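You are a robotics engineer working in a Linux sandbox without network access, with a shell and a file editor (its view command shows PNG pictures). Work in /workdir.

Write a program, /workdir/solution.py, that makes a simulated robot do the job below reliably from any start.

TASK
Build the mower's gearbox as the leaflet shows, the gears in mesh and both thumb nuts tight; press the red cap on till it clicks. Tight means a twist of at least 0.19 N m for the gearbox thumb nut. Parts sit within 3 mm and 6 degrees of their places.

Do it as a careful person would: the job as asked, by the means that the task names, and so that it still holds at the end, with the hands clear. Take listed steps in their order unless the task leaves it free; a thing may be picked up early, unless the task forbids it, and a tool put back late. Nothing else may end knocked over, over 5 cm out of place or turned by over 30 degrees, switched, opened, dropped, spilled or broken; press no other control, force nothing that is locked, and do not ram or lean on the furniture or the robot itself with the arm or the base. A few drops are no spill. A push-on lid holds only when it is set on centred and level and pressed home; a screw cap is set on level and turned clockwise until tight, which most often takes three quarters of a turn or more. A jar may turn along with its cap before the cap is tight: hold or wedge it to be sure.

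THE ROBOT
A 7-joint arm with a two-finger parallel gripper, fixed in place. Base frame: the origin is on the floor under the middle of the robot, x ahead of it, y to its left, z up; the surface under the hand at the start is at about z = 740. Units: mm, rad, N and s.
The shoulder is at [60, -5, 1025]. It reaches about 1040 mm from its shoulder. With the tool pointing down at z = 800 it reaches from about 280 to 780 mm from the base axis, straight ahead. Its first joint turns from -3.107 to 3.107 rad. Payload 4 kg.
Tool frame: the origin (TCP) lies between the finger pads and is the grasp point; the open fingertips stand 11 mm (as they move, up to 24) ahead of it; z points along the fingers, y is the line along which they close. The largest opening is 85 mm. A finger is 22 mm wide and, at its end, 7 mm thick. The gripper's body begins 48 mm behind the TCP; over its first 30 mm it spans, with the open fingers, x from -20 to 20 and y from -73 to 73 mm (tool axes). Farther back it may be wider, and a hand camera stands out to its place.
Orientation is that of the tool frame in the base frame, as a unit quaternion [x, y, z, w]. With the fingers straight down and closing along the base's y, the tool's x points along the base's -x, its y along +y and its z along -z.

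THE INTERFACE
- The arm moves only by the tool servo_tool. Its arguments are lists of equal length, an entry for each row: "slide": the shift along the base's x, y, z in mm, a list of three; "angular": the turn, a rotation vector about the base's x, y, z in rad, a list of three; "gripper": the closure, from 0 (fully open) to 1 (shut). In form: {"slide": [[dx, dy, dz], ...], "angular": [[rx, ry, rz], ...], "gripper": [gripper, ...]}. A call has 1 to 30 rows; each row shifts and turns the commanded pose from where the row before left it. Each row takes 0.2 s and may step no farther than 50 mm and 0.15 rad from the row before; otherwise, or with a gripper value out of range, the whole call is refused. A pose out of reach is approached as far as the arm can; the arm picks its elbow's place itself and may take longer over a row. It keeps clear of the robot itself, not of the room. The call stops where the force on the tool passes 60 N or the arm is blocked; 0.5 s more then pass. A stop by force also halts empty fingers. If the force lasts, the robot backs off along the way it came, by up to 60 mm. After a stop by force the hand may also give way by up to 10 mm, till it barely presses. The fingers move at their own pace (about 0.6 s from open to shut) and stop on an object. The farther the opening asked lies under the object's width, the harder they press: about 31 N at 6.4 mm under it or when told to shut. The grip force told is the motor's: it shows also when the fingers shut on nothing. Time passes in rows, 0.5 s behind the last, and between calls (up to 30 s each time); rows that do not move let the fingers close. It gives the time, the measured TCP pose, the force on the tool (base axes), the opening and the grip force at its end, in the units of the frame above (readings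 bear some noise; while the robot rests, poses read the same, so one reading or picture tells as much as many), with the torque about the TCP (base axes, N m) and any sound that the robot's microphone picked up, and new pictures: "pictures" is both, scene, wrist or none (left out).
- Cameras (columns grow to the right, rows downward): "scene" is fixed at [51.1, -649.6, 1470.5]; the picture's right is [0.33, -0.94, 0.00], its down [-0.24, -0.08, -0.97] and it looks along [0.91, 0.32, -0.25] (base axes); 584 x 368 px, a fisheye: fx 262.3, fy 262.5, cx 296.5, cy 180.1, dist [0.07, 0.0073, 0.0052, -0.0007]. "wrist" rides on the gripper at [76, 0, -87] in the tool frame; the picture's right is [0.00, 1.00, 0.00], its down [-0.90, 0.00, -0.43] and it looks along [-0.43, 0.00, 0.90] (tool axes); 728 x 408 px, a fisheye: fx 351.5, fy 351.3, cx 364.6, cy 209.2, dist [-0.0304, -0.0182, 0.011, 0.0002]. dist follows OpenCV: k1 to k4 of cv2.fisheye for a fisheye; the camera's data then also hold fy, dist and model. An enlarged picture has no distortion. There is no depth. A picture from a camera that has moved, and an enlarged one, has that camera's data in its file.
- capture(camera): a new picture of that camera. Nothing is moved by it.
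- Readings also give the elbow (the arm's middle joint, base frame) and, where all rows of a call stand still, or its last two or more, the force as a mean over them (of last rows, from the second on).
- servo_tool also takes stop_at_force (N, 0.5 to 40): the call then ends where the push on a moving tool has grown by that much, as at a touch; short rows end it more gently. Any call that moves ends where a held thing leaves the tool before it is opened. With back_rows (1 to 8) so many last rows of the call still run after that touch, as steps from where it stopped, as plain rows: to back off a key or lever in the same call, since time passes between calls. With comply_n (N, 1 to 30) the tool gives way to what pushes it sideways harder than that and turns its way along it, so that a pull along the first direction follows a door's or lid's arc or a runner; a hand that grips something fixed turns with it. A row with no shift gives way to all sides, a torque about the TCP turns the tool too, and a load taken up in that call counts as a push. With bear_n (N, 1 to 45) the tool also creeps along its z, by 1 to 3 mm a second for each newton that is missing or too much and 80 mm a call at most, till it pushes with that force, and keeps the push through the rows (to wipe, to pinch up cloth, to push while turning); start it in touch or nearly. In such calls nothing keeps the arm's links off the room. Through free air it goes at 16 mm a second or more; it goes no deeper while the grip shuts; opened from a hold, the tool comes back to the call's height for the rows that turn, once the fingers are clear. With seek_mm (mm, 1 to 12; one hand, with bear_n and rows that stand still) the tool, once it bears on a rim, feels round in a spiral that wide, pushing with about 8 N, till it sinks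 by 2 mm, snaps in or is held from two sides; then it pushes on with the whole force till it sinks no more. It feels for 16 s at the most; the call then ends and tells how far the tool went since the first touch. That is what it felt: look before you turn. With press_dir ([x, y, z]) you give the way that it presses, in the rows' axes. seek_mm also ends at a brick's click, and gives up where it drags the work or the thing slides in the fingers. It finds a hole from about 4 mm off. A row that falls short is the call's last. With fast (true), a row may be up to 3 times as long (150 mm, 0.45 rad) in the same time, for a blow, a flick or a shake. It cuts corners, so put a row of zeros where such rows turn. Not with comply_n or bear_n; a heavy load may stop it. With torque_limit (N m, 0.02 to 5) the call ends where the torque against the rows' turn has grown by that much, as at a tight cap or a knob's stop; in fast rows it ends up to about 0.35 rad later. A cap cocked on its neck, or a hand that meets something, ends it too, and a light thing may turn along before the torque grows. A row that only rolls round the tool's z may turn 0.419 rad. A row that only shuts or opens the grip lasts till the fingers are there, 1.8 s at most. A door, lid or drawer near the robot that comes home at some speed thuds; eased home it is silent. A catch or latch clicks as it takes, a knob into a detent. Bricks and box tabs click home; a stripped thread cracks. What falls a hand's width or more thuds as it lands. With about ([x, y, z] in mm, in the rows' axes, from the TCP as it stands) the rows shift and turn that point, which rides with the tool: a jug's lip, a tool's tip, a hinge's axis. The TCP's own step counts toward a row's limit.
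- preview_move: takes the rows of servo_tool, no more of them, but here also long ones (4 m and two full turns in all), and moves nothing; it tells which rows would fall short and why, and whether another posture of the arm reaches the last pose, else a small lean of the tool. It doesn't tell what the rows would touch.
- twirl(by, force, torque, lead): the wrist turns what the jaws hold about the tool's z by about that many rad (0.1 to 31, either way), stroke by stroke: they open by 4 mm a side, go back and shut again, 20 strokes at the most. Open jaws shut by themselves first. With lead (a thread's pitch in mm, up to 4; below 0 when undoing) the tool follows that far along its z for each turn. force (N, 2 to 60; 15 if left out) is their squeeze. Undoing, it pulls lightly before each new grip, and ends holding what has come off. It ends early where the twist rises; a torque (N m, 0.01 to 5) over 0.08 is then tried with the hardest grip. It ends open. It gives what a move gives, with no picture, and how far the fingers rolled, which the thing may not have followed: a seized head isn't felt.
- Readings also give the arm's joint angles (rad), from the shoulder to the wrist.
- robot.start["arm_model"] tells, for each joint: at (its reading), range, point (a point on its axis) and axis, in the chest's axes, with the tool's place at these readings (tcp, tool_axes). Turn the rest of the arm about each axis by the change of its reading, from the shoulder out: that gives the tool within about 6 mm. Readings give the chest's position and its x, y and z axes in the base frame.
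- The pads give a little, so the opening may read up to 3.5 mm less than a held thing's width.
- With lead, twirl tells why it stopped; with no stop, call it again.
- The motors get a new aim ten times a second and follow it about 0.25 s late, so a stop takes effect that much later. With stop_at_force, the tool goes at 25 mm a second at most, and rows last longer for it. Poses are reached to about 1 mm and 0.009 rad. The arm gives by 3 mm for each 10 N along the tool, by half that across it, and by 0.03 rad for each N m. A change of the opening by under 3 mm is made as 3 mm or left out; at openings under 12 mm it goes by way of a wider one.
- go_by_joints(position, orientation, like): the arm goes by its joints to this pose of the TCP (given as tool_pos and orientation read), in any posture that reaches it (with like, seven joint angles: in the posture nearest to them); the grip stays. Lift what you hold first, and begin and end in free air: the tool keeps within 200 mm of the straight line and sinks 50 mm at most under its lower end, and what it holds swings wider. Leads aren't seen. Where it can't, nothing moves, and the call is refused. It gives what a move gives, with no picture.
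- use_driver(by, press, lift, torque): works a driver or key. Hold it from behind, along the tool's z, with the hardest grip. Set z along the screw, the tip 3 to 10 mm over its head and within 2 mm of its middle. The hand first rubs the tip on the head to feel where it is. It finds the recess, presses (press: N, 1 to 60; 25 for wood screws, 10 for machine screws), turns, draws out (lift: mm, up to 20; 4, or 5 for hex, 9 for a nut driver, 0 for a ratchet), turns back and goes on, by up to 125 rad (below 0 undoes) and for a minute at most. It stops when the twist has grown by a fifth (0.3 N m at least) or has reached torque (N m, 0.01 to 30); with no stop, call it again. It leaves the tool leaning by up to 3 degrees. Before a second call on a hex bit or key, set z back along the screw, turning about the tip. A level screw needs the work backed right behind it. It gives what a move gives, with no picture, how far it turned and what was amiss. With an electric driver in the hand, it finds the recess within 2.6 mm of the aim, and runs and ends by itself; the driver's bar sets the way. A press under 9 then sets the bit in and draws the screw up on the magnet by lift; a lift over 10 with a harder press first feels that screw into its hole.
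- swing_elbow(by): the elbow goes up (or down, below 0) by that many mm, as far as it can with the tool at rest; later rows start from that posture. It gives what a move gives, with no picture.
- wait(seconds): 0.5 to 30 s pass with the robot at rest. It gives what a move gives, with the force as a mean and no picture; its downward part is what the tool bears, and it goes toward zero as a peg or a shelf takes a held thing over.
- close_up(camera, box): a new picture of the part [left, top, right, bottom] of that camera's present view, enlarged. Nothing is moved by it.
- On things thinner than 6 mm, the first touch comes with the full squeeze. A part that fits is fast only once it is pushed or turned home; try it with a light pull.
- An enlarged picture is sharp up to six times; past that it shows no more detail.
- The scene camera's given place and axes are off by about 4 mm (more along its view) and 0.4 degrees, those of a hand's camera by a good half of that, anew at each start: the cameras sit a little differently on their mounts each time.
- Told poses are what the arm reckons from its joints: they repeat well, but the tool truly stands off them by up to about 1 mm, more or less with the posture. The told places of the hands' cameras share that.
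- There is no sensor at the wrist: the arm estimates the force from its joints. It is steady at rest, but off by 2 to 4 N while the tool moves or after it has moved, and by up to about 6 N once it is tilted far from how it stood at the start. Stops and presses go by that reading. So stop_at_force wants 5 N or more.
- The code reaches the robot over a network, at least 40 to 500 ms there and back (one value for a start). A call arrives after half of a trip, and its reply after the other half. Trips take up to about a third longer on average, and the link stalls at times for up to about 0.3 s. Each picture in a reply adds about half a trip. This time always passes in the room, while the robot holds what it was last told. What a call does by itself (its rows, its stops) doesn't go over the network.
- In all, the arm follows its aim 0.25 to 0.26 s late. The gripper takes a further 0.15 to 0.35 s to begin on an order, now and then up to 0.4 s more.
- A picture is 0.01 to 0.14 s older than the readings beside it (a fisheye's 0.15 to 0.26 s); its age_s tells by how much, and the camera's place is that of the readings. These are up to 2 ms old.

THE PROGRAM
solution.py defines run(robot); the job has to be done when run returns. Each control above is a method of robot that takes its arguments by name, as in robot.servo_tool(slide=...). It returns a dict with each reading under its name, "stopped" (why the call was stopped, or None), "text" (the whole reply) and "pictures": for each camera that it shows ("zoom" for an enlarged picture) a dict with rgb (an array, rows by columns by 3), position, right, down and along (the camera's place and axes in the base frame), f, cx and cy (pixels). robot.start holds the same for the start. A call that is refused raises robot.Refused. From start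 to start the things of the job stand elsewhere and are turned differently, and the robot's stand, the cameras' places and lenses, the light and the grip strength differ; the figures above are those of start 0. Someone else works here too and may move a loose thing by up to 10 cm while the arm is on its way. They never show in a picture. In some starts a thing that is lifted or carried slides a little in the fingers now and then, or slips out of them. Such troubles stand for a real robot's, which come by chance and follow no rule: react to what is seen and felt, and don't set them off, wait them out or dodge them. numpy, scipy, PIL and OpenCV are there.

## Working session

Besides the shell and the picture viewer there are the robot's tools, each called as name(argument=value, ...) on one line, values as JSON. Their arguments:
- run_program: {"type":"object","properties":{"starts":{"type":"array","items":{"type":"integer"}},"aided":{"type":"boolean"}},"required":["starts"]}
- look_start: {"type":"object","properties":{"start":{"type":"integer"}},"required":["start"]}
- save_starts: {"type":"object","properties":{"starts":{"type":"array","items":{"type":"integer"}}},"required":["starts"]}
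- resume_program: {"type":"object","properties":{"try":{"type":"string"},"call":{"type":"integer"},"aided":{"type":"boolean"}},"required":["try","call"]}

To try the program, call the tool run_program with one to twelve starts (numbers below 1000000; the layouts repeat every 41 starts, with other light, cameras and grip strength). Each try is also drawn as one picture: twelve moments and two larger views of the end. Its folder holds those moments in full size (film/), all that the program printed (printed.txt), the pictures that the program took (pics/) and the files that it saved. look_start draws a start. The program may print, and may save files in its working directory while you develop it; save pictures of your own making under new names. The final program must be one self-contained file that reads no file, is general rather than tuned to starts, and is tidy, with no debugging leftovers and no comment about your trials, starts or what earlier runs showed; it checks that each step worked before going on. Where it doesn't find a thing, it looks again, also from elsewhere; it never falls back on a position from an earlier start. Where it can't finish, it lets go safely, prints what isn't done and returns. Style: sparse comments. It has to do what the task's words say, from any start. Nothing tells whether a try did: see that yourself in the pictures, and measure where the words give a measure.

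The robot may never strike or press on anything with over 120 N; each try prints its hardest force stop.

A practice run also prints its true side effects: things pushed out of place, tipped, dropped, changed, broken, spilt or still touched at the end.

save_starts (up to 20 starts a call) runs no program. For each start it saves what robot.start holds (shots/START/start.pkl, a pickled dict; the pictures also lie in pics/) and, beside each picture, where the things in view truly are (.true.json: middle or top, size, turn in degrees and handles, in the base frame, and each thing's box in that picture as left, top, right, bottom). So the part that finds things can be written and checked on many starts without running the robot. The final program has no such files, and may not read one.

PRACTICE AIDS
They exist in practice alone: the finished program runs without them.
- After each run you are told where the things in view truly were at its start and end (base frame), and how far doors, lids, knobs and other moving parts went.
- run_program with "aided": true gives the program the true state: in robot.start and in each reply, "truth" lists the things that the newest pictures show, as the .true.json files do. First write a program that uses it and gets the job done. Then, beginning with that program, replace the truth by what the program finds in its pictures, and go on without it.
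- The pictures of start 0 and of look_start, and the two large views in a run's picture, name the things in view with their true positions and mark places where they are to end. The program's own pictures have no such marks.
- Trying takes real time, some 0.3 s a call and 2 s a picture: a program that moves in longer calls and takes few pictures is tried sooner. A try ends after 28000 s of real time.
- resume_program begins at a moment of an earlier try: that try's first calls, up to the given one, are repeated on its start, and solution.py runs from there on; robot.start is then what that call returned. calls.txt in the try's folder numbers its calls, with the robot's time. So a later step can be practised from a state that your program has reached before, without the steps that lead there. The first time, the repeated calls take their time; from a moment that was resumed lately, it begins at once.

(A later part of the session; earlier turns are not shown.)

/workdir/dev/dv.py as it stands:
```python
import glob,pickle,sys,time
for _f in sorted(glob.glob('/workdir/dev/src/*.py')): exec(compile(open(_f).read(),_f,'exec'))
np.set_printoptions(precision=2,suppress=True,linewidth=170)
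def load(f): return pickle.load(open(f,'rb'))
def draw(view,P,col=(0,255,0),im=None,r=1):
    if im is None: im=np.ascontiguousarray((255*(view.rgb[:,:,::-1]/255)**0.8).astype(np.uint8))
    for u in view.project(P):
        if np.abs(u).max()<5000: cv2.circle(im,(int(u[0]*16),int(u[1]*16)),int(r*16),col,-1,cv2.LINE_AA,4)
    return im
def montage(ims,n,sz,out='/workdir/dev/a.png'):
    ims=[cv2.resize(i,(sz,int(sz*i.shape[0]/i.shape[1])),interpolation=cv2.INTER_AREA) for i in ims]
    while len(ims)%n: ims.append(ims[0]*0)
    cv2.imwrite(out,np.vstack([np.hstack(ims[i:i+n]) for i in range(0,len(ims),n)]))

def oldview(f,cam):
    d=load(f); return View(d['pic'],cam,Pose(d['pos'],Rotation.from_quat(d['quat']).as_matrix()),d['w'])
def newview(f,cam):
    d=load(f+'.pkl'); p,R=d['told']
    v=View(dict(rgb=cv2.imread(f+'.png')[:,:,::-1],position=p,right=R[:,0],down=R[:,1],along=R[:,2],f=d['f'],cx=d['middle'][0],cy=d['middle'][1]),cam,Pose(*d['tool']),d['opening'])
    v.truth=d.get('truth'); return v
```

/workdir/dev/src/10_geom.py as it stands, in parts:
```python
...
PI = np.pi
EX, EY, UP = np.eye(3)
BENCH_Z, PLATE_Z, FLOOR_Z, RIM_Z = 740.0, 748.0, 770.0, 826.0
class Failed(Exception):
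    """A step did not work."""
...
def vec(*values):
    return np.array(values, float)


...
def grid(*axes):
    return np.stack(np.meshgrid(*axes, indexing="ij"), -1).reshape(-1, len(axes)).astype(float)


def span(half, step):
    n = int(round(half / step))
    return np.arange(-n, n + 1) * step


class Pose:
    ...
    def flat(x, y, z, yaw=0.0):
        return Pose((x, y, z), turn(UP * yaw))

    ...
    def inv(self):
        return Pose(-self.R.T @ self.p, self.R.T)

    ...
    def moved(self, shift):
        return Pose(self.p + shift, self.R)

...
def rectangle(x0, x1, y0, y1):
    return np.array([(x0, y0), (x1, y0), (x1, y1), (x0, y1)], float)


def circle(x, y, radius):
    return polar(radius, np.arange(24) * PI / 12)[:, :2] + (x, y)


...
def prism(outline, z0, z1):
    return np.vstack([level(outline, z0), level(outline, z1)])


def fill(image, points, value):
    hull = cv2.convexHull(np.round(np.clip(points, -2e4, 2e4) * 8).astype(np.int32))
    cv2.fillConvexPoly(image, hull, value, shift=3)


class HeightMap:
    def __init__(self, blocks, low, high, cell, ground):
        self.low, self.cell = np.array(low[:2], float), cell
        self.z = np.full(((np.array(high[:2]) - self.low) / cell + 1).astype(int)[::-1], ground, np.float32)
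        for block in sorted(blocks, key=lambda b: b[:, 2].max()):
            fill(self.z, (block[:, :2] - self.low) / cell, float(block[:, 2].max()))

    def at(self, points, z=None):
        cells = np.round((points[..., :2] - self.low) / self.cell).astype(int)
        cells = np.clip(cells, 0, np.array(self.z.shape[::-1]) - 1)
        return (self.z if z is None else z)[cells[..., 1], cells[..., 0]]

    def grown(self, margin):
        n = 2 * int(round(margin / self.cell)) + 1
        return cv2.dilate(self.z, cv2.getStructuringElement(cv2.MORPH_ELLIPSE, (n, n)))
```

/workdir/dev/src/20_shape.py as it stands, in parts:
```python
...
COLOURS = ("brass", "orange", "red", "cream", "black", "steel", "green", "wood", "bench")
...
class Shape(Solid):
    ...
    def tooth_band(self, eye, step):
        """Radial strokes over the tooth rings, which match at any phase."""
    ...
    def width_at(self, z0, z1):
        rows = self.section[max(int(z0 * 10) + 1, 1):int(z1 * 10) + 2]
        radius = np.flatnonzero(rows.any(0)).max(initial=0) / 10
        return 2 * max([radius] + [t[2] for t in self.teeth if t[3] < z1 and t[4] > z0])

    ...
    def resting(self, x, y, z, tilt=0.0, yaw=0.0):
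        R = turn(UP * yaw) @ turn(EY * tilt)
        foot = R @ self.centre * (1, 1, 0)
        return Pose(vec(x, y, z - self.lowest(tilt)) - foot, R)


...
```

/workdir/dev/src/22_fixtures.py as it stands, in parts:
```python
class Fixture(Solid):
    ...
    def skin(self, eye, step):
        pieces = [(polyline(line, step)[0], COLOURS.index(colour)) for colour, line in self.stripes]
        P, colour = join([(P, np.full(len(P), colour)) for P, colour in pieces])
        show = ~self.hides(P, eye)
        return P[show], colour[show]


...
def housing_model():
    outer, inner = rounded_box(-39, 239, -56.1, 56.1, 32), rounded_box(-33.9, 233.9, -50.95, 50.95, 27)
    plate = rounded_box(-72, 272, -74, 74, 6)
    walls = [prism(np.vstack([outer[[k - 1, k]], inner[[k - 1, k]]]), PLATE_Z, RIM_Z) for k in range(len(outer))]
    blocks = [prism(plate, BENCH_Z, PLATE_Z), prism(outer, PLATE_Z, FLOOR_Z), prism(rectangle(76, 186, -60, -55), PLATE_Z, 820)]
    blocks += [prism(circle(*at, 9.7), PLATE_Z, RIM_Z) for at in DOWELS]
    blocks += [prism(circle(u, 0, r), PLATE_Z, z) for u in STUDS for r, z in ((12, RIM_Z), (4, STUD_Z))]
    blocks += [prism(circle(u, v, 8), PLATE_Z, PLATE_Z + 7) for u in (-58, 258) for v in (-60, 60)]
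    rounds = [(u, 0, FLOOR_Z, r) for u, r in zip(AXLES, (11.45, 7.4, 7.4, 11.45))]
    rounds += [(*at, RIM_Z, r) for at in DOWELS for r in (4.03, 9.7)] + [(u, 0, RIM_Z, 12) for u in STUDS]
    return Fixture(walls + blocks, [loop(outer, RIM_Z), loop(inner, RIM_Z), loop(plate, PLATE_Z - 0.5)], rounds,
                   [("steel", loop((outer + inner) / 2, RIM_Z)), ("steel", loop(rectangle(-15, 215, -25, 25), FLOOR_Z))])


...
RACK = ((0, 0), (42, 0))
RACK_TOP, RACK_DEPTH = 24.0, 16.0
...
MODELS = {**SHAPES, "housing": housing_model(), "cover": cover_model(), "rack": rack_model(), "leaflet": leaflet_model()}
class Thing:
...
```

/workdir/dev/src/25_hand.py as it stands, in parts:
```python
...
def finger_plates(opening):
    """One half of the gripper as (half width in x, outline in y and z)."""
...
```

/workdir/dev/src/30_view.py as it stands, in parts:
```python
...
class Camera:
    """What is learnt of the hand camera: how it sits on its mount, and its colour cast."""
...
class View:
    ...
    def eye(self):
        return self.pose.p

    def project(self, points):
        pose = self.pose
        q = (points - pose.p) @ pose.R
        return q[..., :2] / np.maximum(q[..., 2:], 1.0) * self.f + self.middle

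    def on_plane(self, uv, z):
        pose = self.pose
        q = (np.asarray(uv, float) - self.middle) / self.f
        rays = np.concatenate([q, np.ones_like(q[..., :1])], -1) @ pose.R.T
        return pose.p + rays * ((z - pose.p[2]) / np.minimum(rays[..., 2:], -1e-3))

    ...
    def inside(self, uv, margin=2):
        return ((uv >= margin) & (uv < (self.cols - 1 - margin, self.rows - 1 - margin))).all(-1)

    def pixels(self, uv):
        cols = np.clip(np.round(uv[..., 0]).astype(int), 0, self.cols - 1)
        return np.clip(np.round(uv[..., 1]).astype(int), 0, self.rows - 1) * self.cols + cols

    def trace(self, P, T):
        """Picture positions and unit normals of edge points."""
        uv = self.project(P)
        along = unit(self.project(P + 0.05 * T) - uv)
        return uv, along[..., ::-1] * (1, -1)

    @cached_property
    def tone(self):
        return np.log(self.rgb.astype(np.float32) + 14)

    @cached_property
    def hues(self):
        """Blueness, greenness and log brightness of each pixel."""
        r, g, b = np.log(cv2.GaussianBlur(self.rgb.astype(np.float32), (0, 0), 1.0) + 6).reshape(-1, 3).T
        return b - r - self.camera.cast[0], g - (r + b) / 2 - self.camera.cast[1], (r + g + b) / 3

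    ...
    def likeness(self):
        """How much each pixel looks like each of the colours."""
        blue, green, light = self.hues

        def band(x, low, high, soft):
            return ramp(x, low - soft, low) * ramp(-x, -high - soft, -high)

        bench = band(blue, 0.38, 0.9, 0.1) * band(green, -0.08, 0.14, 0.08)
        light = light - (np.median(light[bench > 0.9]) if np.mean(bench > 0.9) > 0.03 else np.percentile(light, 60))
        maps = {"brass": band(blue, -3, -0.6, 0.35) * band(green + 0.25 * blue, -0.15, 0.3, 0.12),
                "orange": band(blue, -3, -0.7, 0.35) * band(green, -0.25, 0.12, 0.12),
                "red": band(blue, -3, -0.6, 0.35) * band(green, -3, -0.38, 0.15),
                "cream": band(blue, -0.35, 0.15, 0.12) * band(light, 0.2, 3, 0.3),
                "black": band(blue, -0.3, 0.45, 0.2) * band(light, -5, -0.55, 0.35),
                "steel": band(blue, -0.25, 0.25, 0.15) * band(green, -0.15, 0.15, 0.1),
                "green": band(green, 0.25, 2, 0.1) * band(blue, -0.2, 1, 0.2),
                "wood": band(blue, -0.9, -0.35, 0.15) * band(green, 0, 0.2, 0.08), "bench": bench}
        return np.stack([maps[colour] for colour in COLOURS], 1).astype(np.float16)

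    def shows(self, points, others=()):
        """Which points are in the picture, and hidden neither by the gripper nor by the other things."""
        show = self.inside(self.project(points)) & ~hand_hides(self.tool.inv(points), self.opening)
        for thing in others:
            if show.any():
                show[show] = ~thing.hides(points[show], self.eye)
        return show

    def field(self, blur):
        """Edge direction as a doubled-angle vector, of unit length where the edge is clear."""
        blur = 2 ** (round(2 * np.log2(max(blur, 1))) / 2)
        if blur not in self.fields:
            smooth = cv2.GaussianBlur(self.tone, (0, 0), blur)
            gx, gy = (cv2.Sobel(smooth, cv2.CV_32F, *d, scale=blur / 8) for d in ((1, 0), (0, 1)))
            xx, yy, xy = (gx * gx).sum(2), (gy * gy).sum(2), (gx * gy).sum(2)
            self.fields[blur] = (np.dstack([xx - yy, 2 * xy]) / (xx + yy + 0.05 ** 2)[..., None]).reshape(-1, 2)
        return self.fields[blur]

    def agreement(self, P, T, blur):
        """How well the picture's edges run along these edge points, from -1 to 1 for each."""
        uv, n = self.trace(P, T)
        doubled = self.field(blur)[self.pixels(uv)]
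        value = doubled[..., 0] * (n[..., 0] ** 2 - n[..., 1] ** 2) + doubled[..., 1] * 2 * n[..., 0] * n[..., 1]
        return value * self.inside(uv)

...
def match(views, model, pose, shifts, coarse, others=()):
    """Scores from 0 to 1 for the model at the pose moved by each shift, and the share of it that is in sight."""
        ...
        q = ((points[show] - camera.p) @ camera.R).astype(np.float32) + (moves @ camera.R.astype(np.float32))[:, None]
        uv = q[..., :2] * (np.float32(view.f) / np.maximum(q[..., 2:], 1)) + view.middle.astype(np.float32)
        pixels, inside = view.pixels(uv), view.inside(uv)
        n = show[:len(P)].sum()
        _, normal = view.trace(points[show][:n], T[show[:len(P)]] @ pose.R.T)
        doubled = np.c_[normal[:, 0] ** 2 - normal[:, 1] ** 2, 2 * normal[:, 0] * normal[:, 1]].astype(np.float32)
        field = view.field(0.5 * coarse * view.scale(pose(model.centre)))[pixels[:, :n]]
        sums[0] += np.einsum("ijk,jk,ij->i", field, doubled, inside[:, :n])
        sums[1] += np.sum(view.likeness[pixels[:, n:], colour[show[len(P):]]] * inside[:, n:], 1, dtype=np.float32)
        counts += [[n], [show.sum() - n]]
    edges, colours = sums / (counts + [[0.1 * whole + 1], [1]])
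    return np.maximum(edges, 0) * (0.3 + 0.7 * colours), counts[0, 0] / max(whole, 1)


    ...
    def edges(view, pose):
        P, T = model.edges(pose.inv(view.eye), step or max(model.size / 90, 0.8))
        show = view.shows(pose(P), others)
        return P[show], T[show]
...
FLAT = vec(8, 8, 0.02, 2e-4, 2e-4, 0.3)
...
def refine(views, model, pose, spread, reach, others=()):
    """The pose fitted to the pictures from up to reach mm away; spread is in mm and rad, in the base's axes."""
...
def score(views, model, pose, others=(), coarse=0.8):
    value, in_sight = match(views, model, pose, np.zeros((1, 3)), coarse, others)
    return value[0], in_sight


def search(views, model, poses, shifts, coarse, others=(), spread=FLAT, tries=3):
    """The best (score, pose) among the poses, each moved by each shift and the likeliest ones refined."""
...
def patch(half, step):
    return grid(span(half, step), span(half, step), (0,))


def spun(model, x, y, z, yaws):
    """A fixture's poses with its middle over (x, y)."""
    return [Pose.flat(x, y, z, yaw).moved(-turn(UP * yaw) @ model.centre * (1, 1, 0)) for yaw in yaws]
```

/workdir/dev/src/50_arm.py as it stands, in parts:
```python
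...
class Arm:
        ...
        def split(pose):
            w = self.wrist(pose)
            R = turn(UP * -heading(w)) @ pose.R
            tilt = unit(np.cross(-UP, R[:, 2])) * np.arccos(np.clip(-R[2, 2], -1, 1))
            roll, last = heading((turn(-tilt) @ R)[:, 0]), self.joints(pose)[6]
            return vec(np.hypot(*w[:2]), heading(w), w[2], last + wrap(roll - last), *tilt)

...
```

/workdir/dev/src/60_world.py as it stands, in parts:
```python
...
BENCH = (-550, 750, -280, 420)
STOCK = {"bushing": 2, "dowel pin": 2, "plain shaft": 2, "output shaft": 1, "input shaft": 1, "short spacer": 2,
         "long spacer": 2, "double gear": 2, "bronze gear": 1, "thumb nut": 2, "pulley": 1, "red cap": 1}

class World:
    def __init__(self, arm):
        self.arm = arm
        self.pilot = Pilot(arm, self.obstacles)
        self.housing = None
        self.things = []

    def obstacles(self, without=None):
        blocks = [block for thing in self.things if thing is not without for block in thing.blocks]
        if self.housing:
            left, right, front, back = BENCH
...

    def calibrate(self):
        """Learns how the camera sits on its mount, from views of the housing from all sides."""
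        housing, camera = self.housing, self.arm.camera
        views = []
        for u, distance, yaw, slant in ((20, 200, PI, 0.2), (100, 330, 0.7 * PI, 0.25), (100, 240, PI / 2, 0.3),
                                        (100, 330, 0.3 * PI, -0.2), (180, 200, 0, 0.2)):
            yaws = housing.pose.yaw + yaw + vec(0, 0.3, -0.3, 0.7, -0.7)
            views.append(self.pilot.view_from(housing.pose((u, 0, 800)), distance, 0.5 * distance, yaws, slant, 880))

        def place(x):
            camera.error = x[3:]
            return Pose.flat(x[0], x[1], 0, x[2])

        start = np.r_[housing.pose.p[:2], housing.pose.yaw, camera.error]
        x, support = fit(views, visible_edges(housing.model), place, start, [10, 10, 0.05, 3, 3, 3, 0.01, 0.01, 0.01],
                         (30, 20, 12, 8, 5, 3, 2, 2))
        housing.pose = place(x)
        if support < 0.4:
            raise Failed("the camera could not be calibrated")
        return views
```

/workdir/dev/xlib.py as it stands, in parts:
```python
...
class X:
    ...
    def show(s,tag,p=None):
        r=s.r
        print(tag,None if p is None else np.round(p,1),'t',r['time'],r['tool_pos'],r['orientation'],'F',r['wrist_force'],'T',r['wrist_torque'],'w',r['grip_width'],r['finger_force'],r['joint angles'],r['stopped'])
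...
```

View /workdir/dev/a.png

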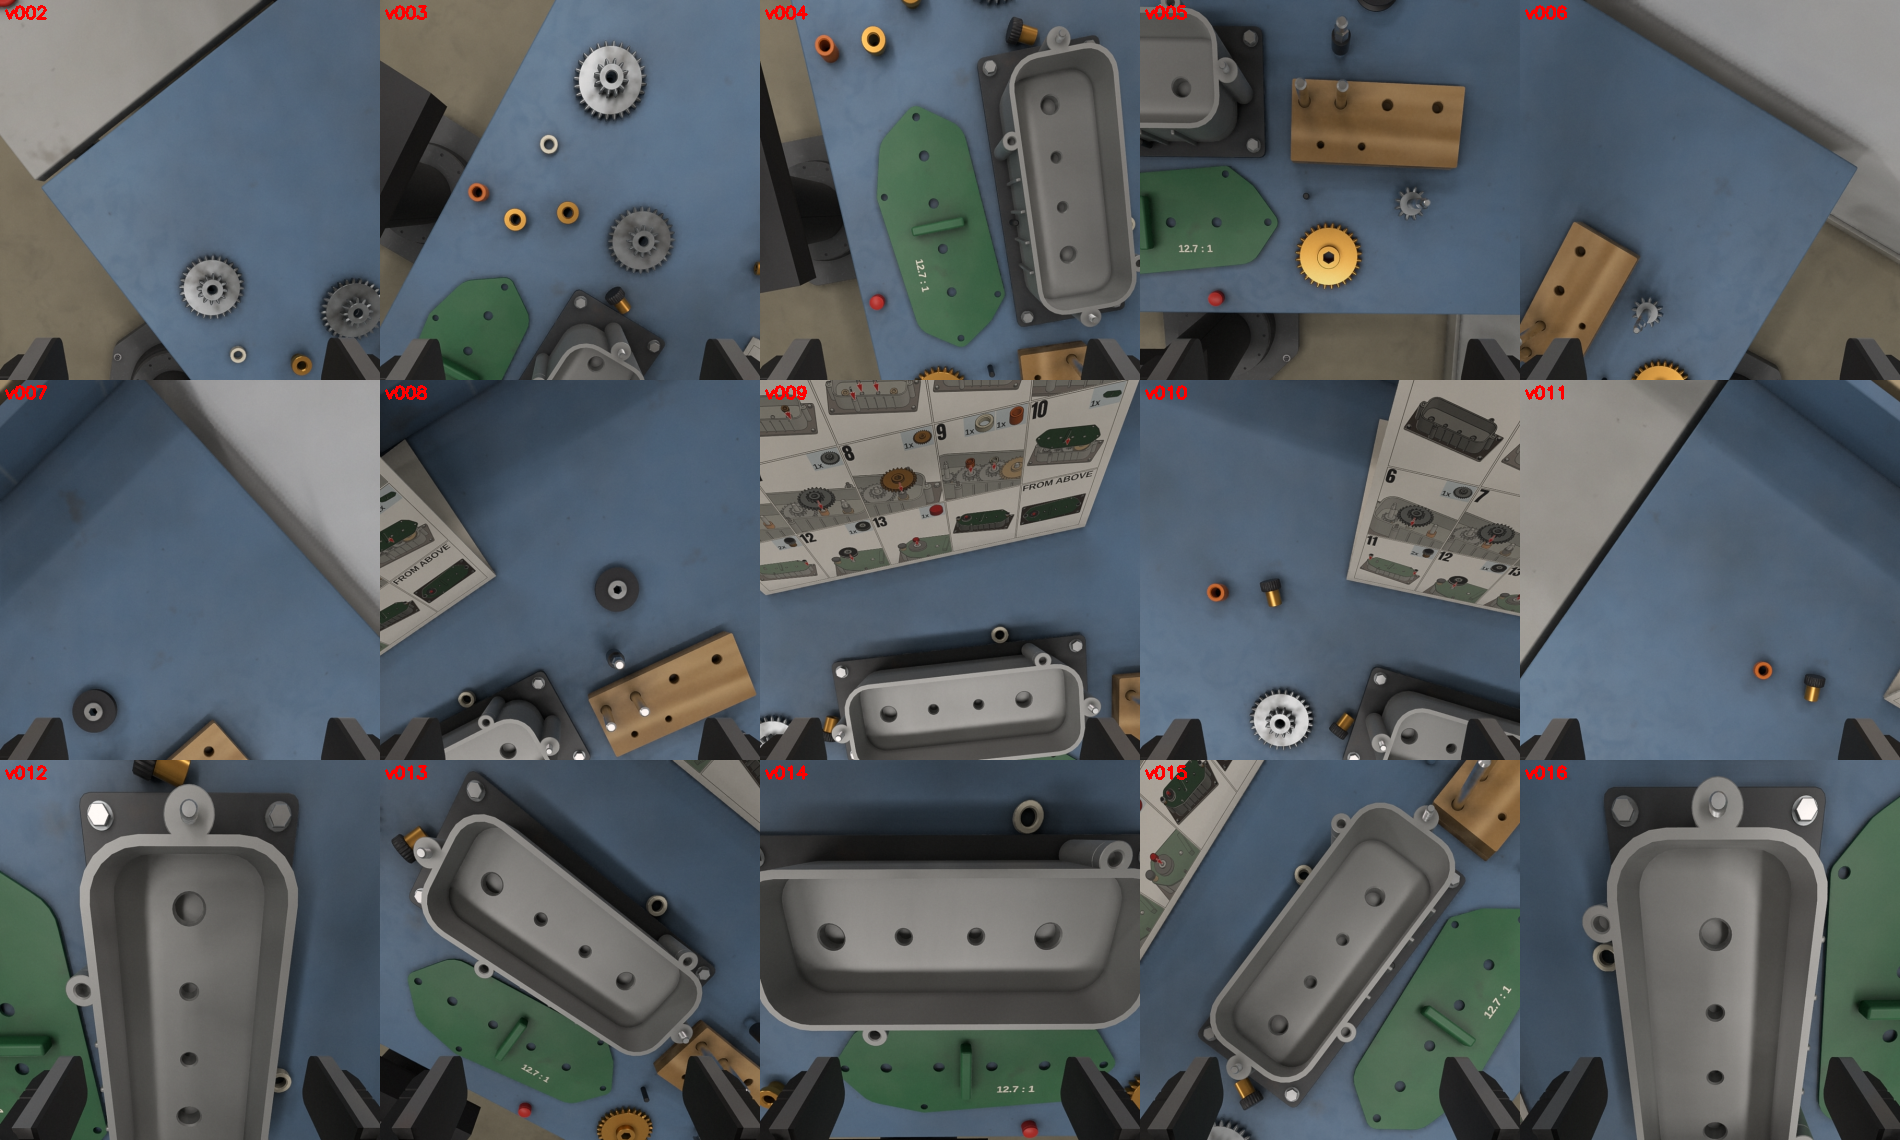

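```bash
cd /workdir; python - <<'E'
s=open('dev/src/30_view.py').read()
s=s.replace('''    @cached_property
    def hues(self):''','''    def hues(self):''').replace("blue, green, light = self.hues\n","blue, green, light = self.hues()\n")
s=s.replace("return np.stack([maps[colour] for colour in COLOURS], 1).astype(np.float16)","return np.stack([(255 * maps[colour]).astype(np.uint8) for colour in COLOURS], 1)")
s=s.replace("sums[1] += np.sum(view.likeness[pixels[:, n:], colour[show[len(P):]]] * inside[:, n:], 1, dtype=np.float32)","sums[1] += np.sum(view.likeness[pixels[:, n:], colour[show[len(P):]]] * inside[:, n:], 1) / 255")
s=s.replace('''    def field(self, blur):''','''    def silhouette(self, blocks, grow=0):
        mask = np.zeros((self.rows, self.cols), np.uint8)
        for block in blocks:
            if ((block - self.eye) @ self.told.axis).min() > 5:
                fill(mask, self.project(block), 1)
        return cv2.dilate(mask, disc(grow)) > 0

    @cached_property
    def foreground(self):
        """Pixels that show neither the bench nor the gripper."""
        light = self.tone.mean(2)
        contrast = np.abs(cv2.GaussianBlur(light, (0, 0), 1.0) - cv2.GaussianBlur(light, (0, 0), 5.0))
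        other = (self.likeness[:, COLOURS.index("bench")].reshape(light.shape) < 100) | (contrast > 0.14)
        plates = [self.tool([(x, side * y, z) for x in (-width, width) for y, z in outline])
                  for width, outline in finger_plates(self.opening) for side in (-1, 1)]
        return other & ~self.silhouette(plates, 0.022 * self.f)

    def field(self, blur):''')
open('dev/src/30_view.py','w').write(s)
g=open('dev/src/10_geom.py').read()
g=g.replace('''class HeightMap:''','''def disc(radius):
    return cv2.getStructuringElement(cv2.MORPH_ELLIPSE, (2 * int(round(radius)) + 1,) * 2)


class HeightMap:''').replace('''        n = 2 * int(round(margin / self.cell)) + 1
        return cv2.dilate(self.z, cv2.getStructuringElement(cv2.MORPH_ELLIPSE, (n, n)))''','''        return cv2.dilate(self.z, disc(margin / self.cell))''')
open('dev/src/10_geom.py','w').write(g)
f=open('dev/src/22_fixtures.py').read()
f=f.replace(", prism(rectangle(76, 186, -60, -55), PLATE_Z, 820)]","]\n    blocks += [prism(rectangle(u - 1.5, u + 1.5, -59.3, -55), PLATE_Z, 820) for u in (80, 114, 148, 182)]")
open('dev/src/22_fixtures.py','w').write(f)
w=open('dev/src/60_world.py').read()
w=w.replace('''

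class World:''','''USUAL = {kind: (0,) for kind in STOCK if kind != "plain shaft"} | {"thumb nut": (79,), "input shaft": (0, 103)}
FALLEN = {"bushing": (73, 180), "dowel pin": (90,), "plain shaft": (0, 90), "output shaft": (90,), "input shaft": (60,),
          "short spacer": (90,), "long spacer": (90,), "double gear": (180,), "bronze gear": (180,),
          "thumb nut": (0, 180), "pulley": (90, 180), "red cap": (90, 180)}
SURE, LIKELY = 0.42, 0.3


class World:''',1)
w=w.replace("    def calibrate(self):","    def calibrate(self, views):").replace("        views = []\n        for u, distance","        views = list(views)\n        for u, distance")
w+='''
    def of_kind(self, *kinds):
        return [thing for thing in self.things if thing.kind in kinds]

    @property
    def furniture(self):
        return self.of_kind("housing", "cover", "rack", "leaflet")

    def on_bench(self, points):
        u, v, _ = self.housing.pose.inv(points).T
        return (u > BENCH[0]) & (u < BENCH[1]) & (v > BENCH[2]) & (v < BENCH[3])

    def balance(self, views):
        """Learns the colour cast from the blue bench."""
        points = self.housing.pose(grid(np.arange(*BENCH[:2], 10), np.arange(*BENCH[2:], 10), (BENCH_Z,)))
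        hues = [np.array(view.hues())[:2, view.pixels(view.project(points[view.shows(points)]))] for view in views]
        self.arm.camera.cast += np.median(np.hstack(hues), 1) - (0.54, 0.03)

    def find_leaflet(self, views):
        model = MODELS["leaflet"]
        poses = [self.housing.pose @ Pose.flat(u, 200, BENCH_Z, yaw) for u in (-60, 90, 240) for yaw in span(0.45, 0.05)]
        shifts = grid(span(80, 8), span(110, 8), (0,)) @ self.housing.pose.R.T
        value, pose = search(views, model, poses, shifts, 8, [self.housing], tries=5)
        if value < LIKELY / 2:
            raise Failed("the leaflet was not found")
        self.things.append(Thing("leaflet", pose))
        return value

    def find_board(self, kind, views):
        """Looks for the cover or the rack where its colour is densest."""
        model = MODELS[kind]
        colour = COLOURS.index(model.stripes[0][0])
        shape = [len(np.arange(*limits, 10)) for limits in (BENCH[:2], BENCH[2:])]
        points = self.housing.pose(grid(np.arange(*BENCH[:2], 10), np.arange(*BENCH[2:], 10), (BENCH_Z + 12,)))
        coloured = np.zeros(len(points), np.float32)
        for view in views:
            coloured = np.maximum(coloured, view.likeness[view.pixels(view.project(points)), colour] * view.shows(points))
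        density = cv2.GaussianBlur(coloured.reshape(shape), (0, 0), 4.5).ravel()
        for _ in range(3):
            place = points[density.argmax()]
            density[np.linalg.norm(points - place, axis=1) < 110] = 0
            poses = spun(model, *place[:2], BENCH_Z, np.arange(72) * PI / 36)
            near = sorted(views, key=lambda view: np.linalg.norm(view.project(place) - view.rows / 2))[:2]
            value, pose = search(near, model, poses, patch(60, 6), 6, self.of_kind("housing", "leaflet"), tries=6)
            if value > LIKELY:
                self.things.append(Thing(kind, pose))
                return value
        return 0.0

    def footing(self, centre, half, step):
        """Places round the centre, grouped by the height of what a part would stand on there."""
        points = patch(half, step) + centre * (1, 1, 0)
        blocks = [block for thing in self.things if thing.kind not in STOCK or thing.model.radius > 40 for block in thing.blocks]
        heights = np.round(HeightMap(blocks, centre - half - 4, centre + half + 4, 1.0, BENCH_Z).at(points))
        allowed = self.on_bench(points)
        for leaflet in self.of_kind("leaflet"):
            heights[leaflet.model.relief.at(leaflet.pose.inv(points)) > 0] = BENCH_Z
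        return [(z, points[allowed & (heights == z)]) for z in np.unique(heights[allowed])]

    def guesses(self, views, rests, place):
        """Parts that fit the views, best first; place(model, lift) gives a centre and half width to search."""
        rough = []
        for kind, tilts in rests.items():
            model = MODELS[kind]
            step = 2.0 if model.radius < 8 else 3.0
            for tilt in np.radians(tilts):
                centre, half = place(model, model.resting(0, 0, 0, tilt)(model.centre)[2])
                turns = 1 if tilt % PI == 0 else int(np.clip(model.size / 2, 16, 40))
                for z, points in self.footing(centre, half, step):
                    for yaw in np.arange(turns) * 2 * PI / turns:
                        pose = model.resting(0, 0, z, tilt, yaw)
                        values, _ = match(views, model, pose, points, step, self.furniture)
                        rough.append((values.max(), kind, pose.moved(points[values.argmax()])))
        rough.sort(key=lambda r: -r[0])
        found, tried = [], []
        for value, kind, pose in rough:
            if value > 0.6 * rough[0][0] and len(tried) < 8 and tried.count(kind) < 3:
                tried.append(kind)
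                pose = refine(views, MODELS[kind], pose, FLAT, 3, self.furniture)
                found.append((score(views, MODELS[kind], pose, self.furniture)[0], Thing(kind, pose)))
        return sorted(found, key=lambda f: -f[0])

    def strays(self, view):
        """Masks of the spots in a picture that no known thing accounts for."""
        scale = view.f / (view.eye[2] - BENCH_Z)
        corners = self.housing.pose(grid(vec(*BENCH[:2]) + (12, -12), vec(*BENCH[2:]) + (4, -12), (BENCH_Z,)))
        uv = grid(np.arange(0, view.cols, 8), np.arange(0, view.rows, 8))
        over = self.on_bench(view.on_plane(uv, BENCH_Z)).reshape(view.cols // 8, -1).T.astype(np.uint8)
        over = cv2.erode(cv2.resize(over, (view.cols, view.rows)), disc(4 * scale)) > 0
        known = view.silhouette([block for thing in self.things for block in thing.blocks], 4 * scale)
        mask = cv2.morphologyEx((view.foreground & over).astype(np.uint8), cv2.MORPH_CLOSE, disc(2 * scale))
        mask = cv2.morphologyEx(mask * ~known, cv2.MORPH_OPEN, disc(2.2 * scale))
        count, labels = cv2.connectedComponents(mask)
        return [labels == k for k in range(1, count)]

    def identify(self, spot, view, views):
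        """The part that a spot in the view shows, with its score."""
        middle, radius = cv2.minEnclosingCircle(np.argwhere(spot)[:, ::-1].astype(np.float32))
        ground = view.on_plane(middle, BENCH_Z + 10)
        radius /= view.scale(ground)
        others = [v for v in views if v is not view and v.shows(ground[None], self.furniture)[0]]
        views = [view] + sorted(others, key=lambda v: -v.scale(ground))[:2]

        def place(model, lift):
            return view.on_plane(middle, BENCH_Z + lift), min(abs(radius - model.size / 2) + 8, 50)

        best = (0.0, 0.0, None)
        for rests in (USUAL, FALLEN):
            for value, thing in self.guesses(views, rests, place):
                share = view.silhouette(thing.blocks, 3 * view.scale(ground))[spot].mean()
                if share > 0.15 and not self.collides(thing):
                    best = max(best, (value * (0.4 + 0.6 * share), value, thing), key=lambda b: b[0])
            if best[0] > SURE:
                break
        return best

    def collides(self, thing):
        """Whether the thing would overlap a known part."""
        core = thing.pose(UP * np.linspace(0.1, 0.9, 7)[:, None] * thing.model.height)
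        for other in self.of_kind(*STOCK):
            x, y, z = other.pose.inv(core).T
            if any(0 < h < other.model.height and r < other.model.width_at(h, h) / 2 + 2 for r, h in zip(np.hypot(x, y), z)):
                return True
        return False
'''
open('dev/src/60_world.py','w').write(w)
E
cat > dev/s1.py <<'E'
exec(open('/workdir/dev/dv.py').read())
NAMES={'bronze bushing':'bushing','belt pulley':'pulley','gearbox thumb nut':'thumb nut','gearbox cover':'cover'}
class FakeArm:
    def __init__(s): s.camera=Camera()
def setup(run):
    d=load(run+'/world.pkl'); arm=FakeArm(); arm.camera.error=d['error']
    w=World(arm); w.housing=Thing('housing',Pose(*d['H'])); w.things=[w.housing]
    V=[newview(run+'/v%03d'%i,arm.camera) for i in range(d['n0'],d['n0']+15)]
    T=[]
    for L in [d['truth']]+[v.truth for v in V]:
        for t in L or []:
            if not any(t['name']==o['name'] and np.allclose(t['centre'],o['centre'],atol=3) for o in T): T.append(t)
    return w,V,T
def near(T,th):
    c=[(np.linalg.norm(th.centre-t['centre']),t) for t in T if NAMES.get(t['name'],t['name'])==th.kind]
    return min(c,key=lambda x:x[0]) if c else (-1,None)
RUNS=sorted(glob.glob('/workdir/runs/01[12]_start*'))
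if __name__=='__main__':
  for run in [r for r in RUNS if len(sys.argv)<2 or r.split('start')[1] in sys.argv[1:]]:
    w,V,T=setup(run); t=time.time()
    w.balance(V[:10])
    a=w.find_leaflet(V[:10]); L=w.housing.pose.inv@w.things[-1].pose
    b=w.find_board('cover',V[:10]); c=w.find_board('rack',V[:10])
    print(run[-7:],len(T),'cast',w.arm.camera.cast,'leaf %.2f'%a,L.p,np.degrees(L.yaw).round(),'cover %.2f err %.1f'%(b,near(T,w.of_kind('cover')[0])[0]),'rack %.2f'%c,'%.1fs'%(time.time()-t))
    r=w.of_kind('rack')[0]
    for at in RACK:
        M=MODELS['plain shaft']; p=Pose(r.pose((*at,RACK_TOP-RACK_DEPTH))); p=refine(V,M,p,FLAT*0.2,2,w.furniture); th=Thing('plain shaft',p)
        print('   shaft %.2f'%score(V,M,p,w.furniture)[0],'err %.1f'%near(T,th)[0]); w.things.append(th)
    for i,v in enumerate(V[:10]):
        for spot in w.strays(v):
            t=time.time()
            if v.silhouette([b for th in w.things for b in th.blocks],4)[spot].mean()>0.7: continue
            m,val,th=w.identify(spot,v,V)
            if th is None: print('   ',i,spot.sum(),'none'); continue
            print('   ',i,spot.sum(),th.kind,'tilt %.0f'%np.degrees(th.tilt),'merit %.2f score %.2f'%(m,val),'err %.1f'%near(T,th)[0],'%.1fs'%(time.time()-t))
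            if m>LIKELY: w.things.append(th)
    print('   missing',{k:n-len(w.of_kind(k)) for k,n in STOCK.items() if n!=len(w.of_kind(k))})
E
python dev/s1.py 6 0
```

```text
_start6 17 cast [-0.23 -0.02] leaf 0.59 [ 67.31 191.08 740.  ] 5.0 cover 0.74 err 2.0 rack 0.69 3.6s
   shaft 0.33 err 1.7
   shaft 0.29 err 1.2
    0 11496 double gear tilt 0 merit 0.32 score 0.32 err 1.4 4.8s
    0 9425 double gear tilt 0 merit 0.35 score 0.35 err 2.3 7.3s
    0 1119 short spacer tilt 0 merit 0.74 score 0.74 err 1.7 1.7s
    0 1469 bushing tilt 0 merit 0.75 score 0.75 err 1.2 1.4s
    1 1345 long spacer tilt 0 merit 0.79 score 0.79 err 1.8 1.6s
    1 1855 bushing tilt 0 merit 0.80 score 0.80 err 1.9 1.4s
    1 307 thumb nut tilt 79 merit 0.44 score 0.44 err -1.0 2.5s
    1 1465 thumb nut tilt 79 merit 0.52 score 0.52 err -1.0 4.4s
    2 872 red cap tilt 0 merit 0.72 score 0.72 err -1.0 3.1s
    2 314 dowel pin tilt 0 merit 0.53 score 0.53 err 0.9 3.4s
    2 1784 bushing tilt 73 merit 0.08 score 0.11 err 424.3 6.1s
    3 1225 pulley tilt 0 merit 0.22 score 0.22 err 6.3 6.4s
    3 1289 output shaft tilt 0 merit 0.48 score 0.48 err 1.5 1.5s
    3 2494 input shaft tilt 0 merit 0.34 score 0.34 err 1.6 5.5s
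    3 12624 bushing tilt 0 merit 0.30 score 0.61 err 459.2 4.4s
    3 1314 none
    4 33 bushing tilt 73 merit 0.13 score 0.13 err 567.5 5.7s
    4 3177 bushing tilt 73 merit 0.13 score 0.21 err 479.3 5.8s
    5 5448 pulley tilt 0 merit 0.79 score 0.79 err 1.6 1.2s
    6 1002 short spacer tilt 0 merit 0.46 score 0.46 err 2.6 4.4s
    8 1366 long spacer tilt 0 merit 0.87 score 0.87 err 2.2 1.7s
   missing {'bushing': -1, 'dowel pin': 1, 'bronze gear': 1}
_start0 19 cast [-0.18 -0.01] leaf 0.74 [ 42.29 177.43 740.  ] 2.0 cover 0.69 err 0.9 rack 0.70 3.2s
   shaft 0.33 err 1.7
   shaft 0.32 err 1.5
    0 12146 double gear tilt 0 merit 0.30 score 0.30 err 0.6 4.6s
    0 11071 double gear tilt 0 merit 0.36 score 0.36 err 0.6 6.0s
    0 1537 thumb nut tilt 79 merit 0.43 score 0.43 err 1.1 1.3s
    0 558 long spacer tilt 0 merit 0.78 score 0.78 err 0.9 2.3s
    0 211 long spacer tilt 0 merit 0.79 score 0.79 err 0.4 2.0s
    1 1526 short spacer tilt 0 merit 0.71 score 0.71 err 0.9 2.2s
    1 1131 thumb nut tilt 79 merit 0.50 score 0.50 err 0.9 2.4s
    1 1386 short spacer tilt 0 merit 0.63 score 0.63 err 1.3 2.9s
    1 1632 bushing tilt 0 merit 0.61 score 0.61 err 1.1 3.3s
    2 80 bushing tilt 0 merit 0.67 score 0.67 err 1.4 4.4s
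    2 220 dowel pin tilt 0 merit 0.48 score 0.48 err 1.7 4.2s
    3 14270 bushing tilt 0 merit 0.28 score 0.53 err 619.8 5.2s
    3 5867 pulley tilt 0 merit 0.40 score 0.40 err 2.2 4.3s
    3 890 output shaft tilt 0 merit 0.52 score 0.52 err 1.9 2.9s
    4 1686 input shaft tilt 0 merit 0.27 score 0.27 err 2.3 6.5s
    4 12683 bushing tilt 0 merit 0.26 score 0.53 err 619.8 4.3s
    4 40 input shaft tilt 60 merit 0.12 score 0.12 err 403.7 5.2s
    5 149 input shaft tilt 0 merit 0.27 score 0.27 err 2.3 8.7s
    5 1758 input shaft tilt 0 merit 0.27 score 0.27 err 2.3 6.5s
    5 997 red cap tilt 0 merit 0.68 score 0.68 err -1.0 1.6s
    5 20 plain shaft tilt 90 merit 0.18 score 0.18 err 117.7 12.5s
    6 2094 input shaft tilt 0 merit 0.27 score 0.27 err 2.3 6.3s
    6 242 dowel pin tilt 0 merit 0.53 score 0.53 err 1.6 2.9s
   missing {'input shaft': 1, 'bronze gear': 1}
```

```bash
cd /workdir; cat > dev/s2.py <<'E'
exec(open('/workdir/dev/s1.py').read().split("if __name__")[0])
ims=[]
for run in ('011_start6','012_start0'):
    w,V,T=setup('/workdir/runs/'+run); w.balance(V[:10])
    for t in T:
        k=NAMES.get(t['name'],t['name'])
        if k not in ('double gear','bronze gear','input shaft','pulley','thumb nut'): continue
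        if k=='thumb nut': continue
        M=MODELS[k]; p=M.resting(*t['centre'][:2],740)
        vs=[v for v in V[:10] if v.inside(v.project(p(M.centre)),60)]
        p=refine(vs,M,p,FLAT,2); v=vs[0]
        e=p.inv(v.eye); P,Tn=M.edges(e,2); B,Bt=M.tooth_band(e,2); S,c=M.skin(e,3)
        a=v.agreement(p(P),Tn@p.R.T,1); b=v.agreement(p(B),Bt,1) if len(B) else np.zeros(0)
        px=v.pixels(v.project(p(S))); h=np.array(v.hues())[:,px]
        print(run,k,'edges %.2f n%d band %.2f n%d'%(a.mean(),len(a),b.mean() if len(b) else 0,len(b)),'col %.2f'%(v.likeness[px,c].mean()/255),np.median(h,1),[ '%.2f'%match([v],M,p,np.zeros((1,3)),co)[0][0] for co in (0.8,2,3)])
        uv=v.project(p(M.centre)).astype(int); im=cv2.copyMakeBorder(v.rgb[:,:,::-1],100,100,100,100,0)[uv[1]+10:uv[1]+190,uv[0]+10:uv[0]+190]
        im=cv2.resize(im,None,fx=3,fy=3,interpolation=cv2.INTER_CUBIC)
        for q,x in zip(v.project(p(np.vstack([P,B]))),np.r_[a,b]): cv2.circle(im,tuple(((q-uv+90.5)*3).astype(int)),1,(0,255,0) if x>0.4 else (0,0,255) if x<0 else (0,255,255),-1)
        ims.append(im)
montage(ims,5,380)
E
python dev/s2.py
```

```text
011_start6 double gear edges 0.46 n274 band 0.18 n150 col 1.00 [0.21 0.03 4.65] ['0.29', '0.33', '0.39']
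011_start6 double gear edges 0.41 n275 band 0.18 n150 col 1.00 [0.22 0.02 4.95] ['0.27', '0.31', '0.33']
011_start6 input shaft edges 0.35 n171 band 0.32 n49 col 0.88 [0.24 0.03 4.76] ['0.22', '0.24', '0.21']
011_start6 bronze gear edges 0.74 n256 band 0.30 n96 col 0.89 [-0.72  0.22  5.04] ['0.49', '0.44', '0.36']
011_start6 pulley edges 0.89 n311 band 0.00 n0 col 1.00 [0.22 0.   4.03] ['0.80', '0.81', '0.81']
012_start0 double gear edges 0.72 n267 band 0.15 n150 col 1.00 [0.22 0.02 5.1 ] ['0.36', '0.37', '0.38']
012_start0 double gear edges 0.36 n277 band 0.29 n150 col 0.99 [0.22 0.02 5.  ] ['0.31', '0.33', '0.36']
012_start0 input shaft edges 0.51 n170 band 0.18 n48 col 0.77 [0.25 0.02 4.92] ['0.23', '0.25', '0.25']
012_start0 bronze gear edges 0.70 n218 band 0.21 n96 col 0.59 [-0.51  0.2   5.26] ['0.32', '0.27', '0.21']
012_start0 pulley edges 0.84 n304 band 0.00 n0 col 0.22 [0.22 0.   4.74] ['0.32', '0.33', '0.33']
```

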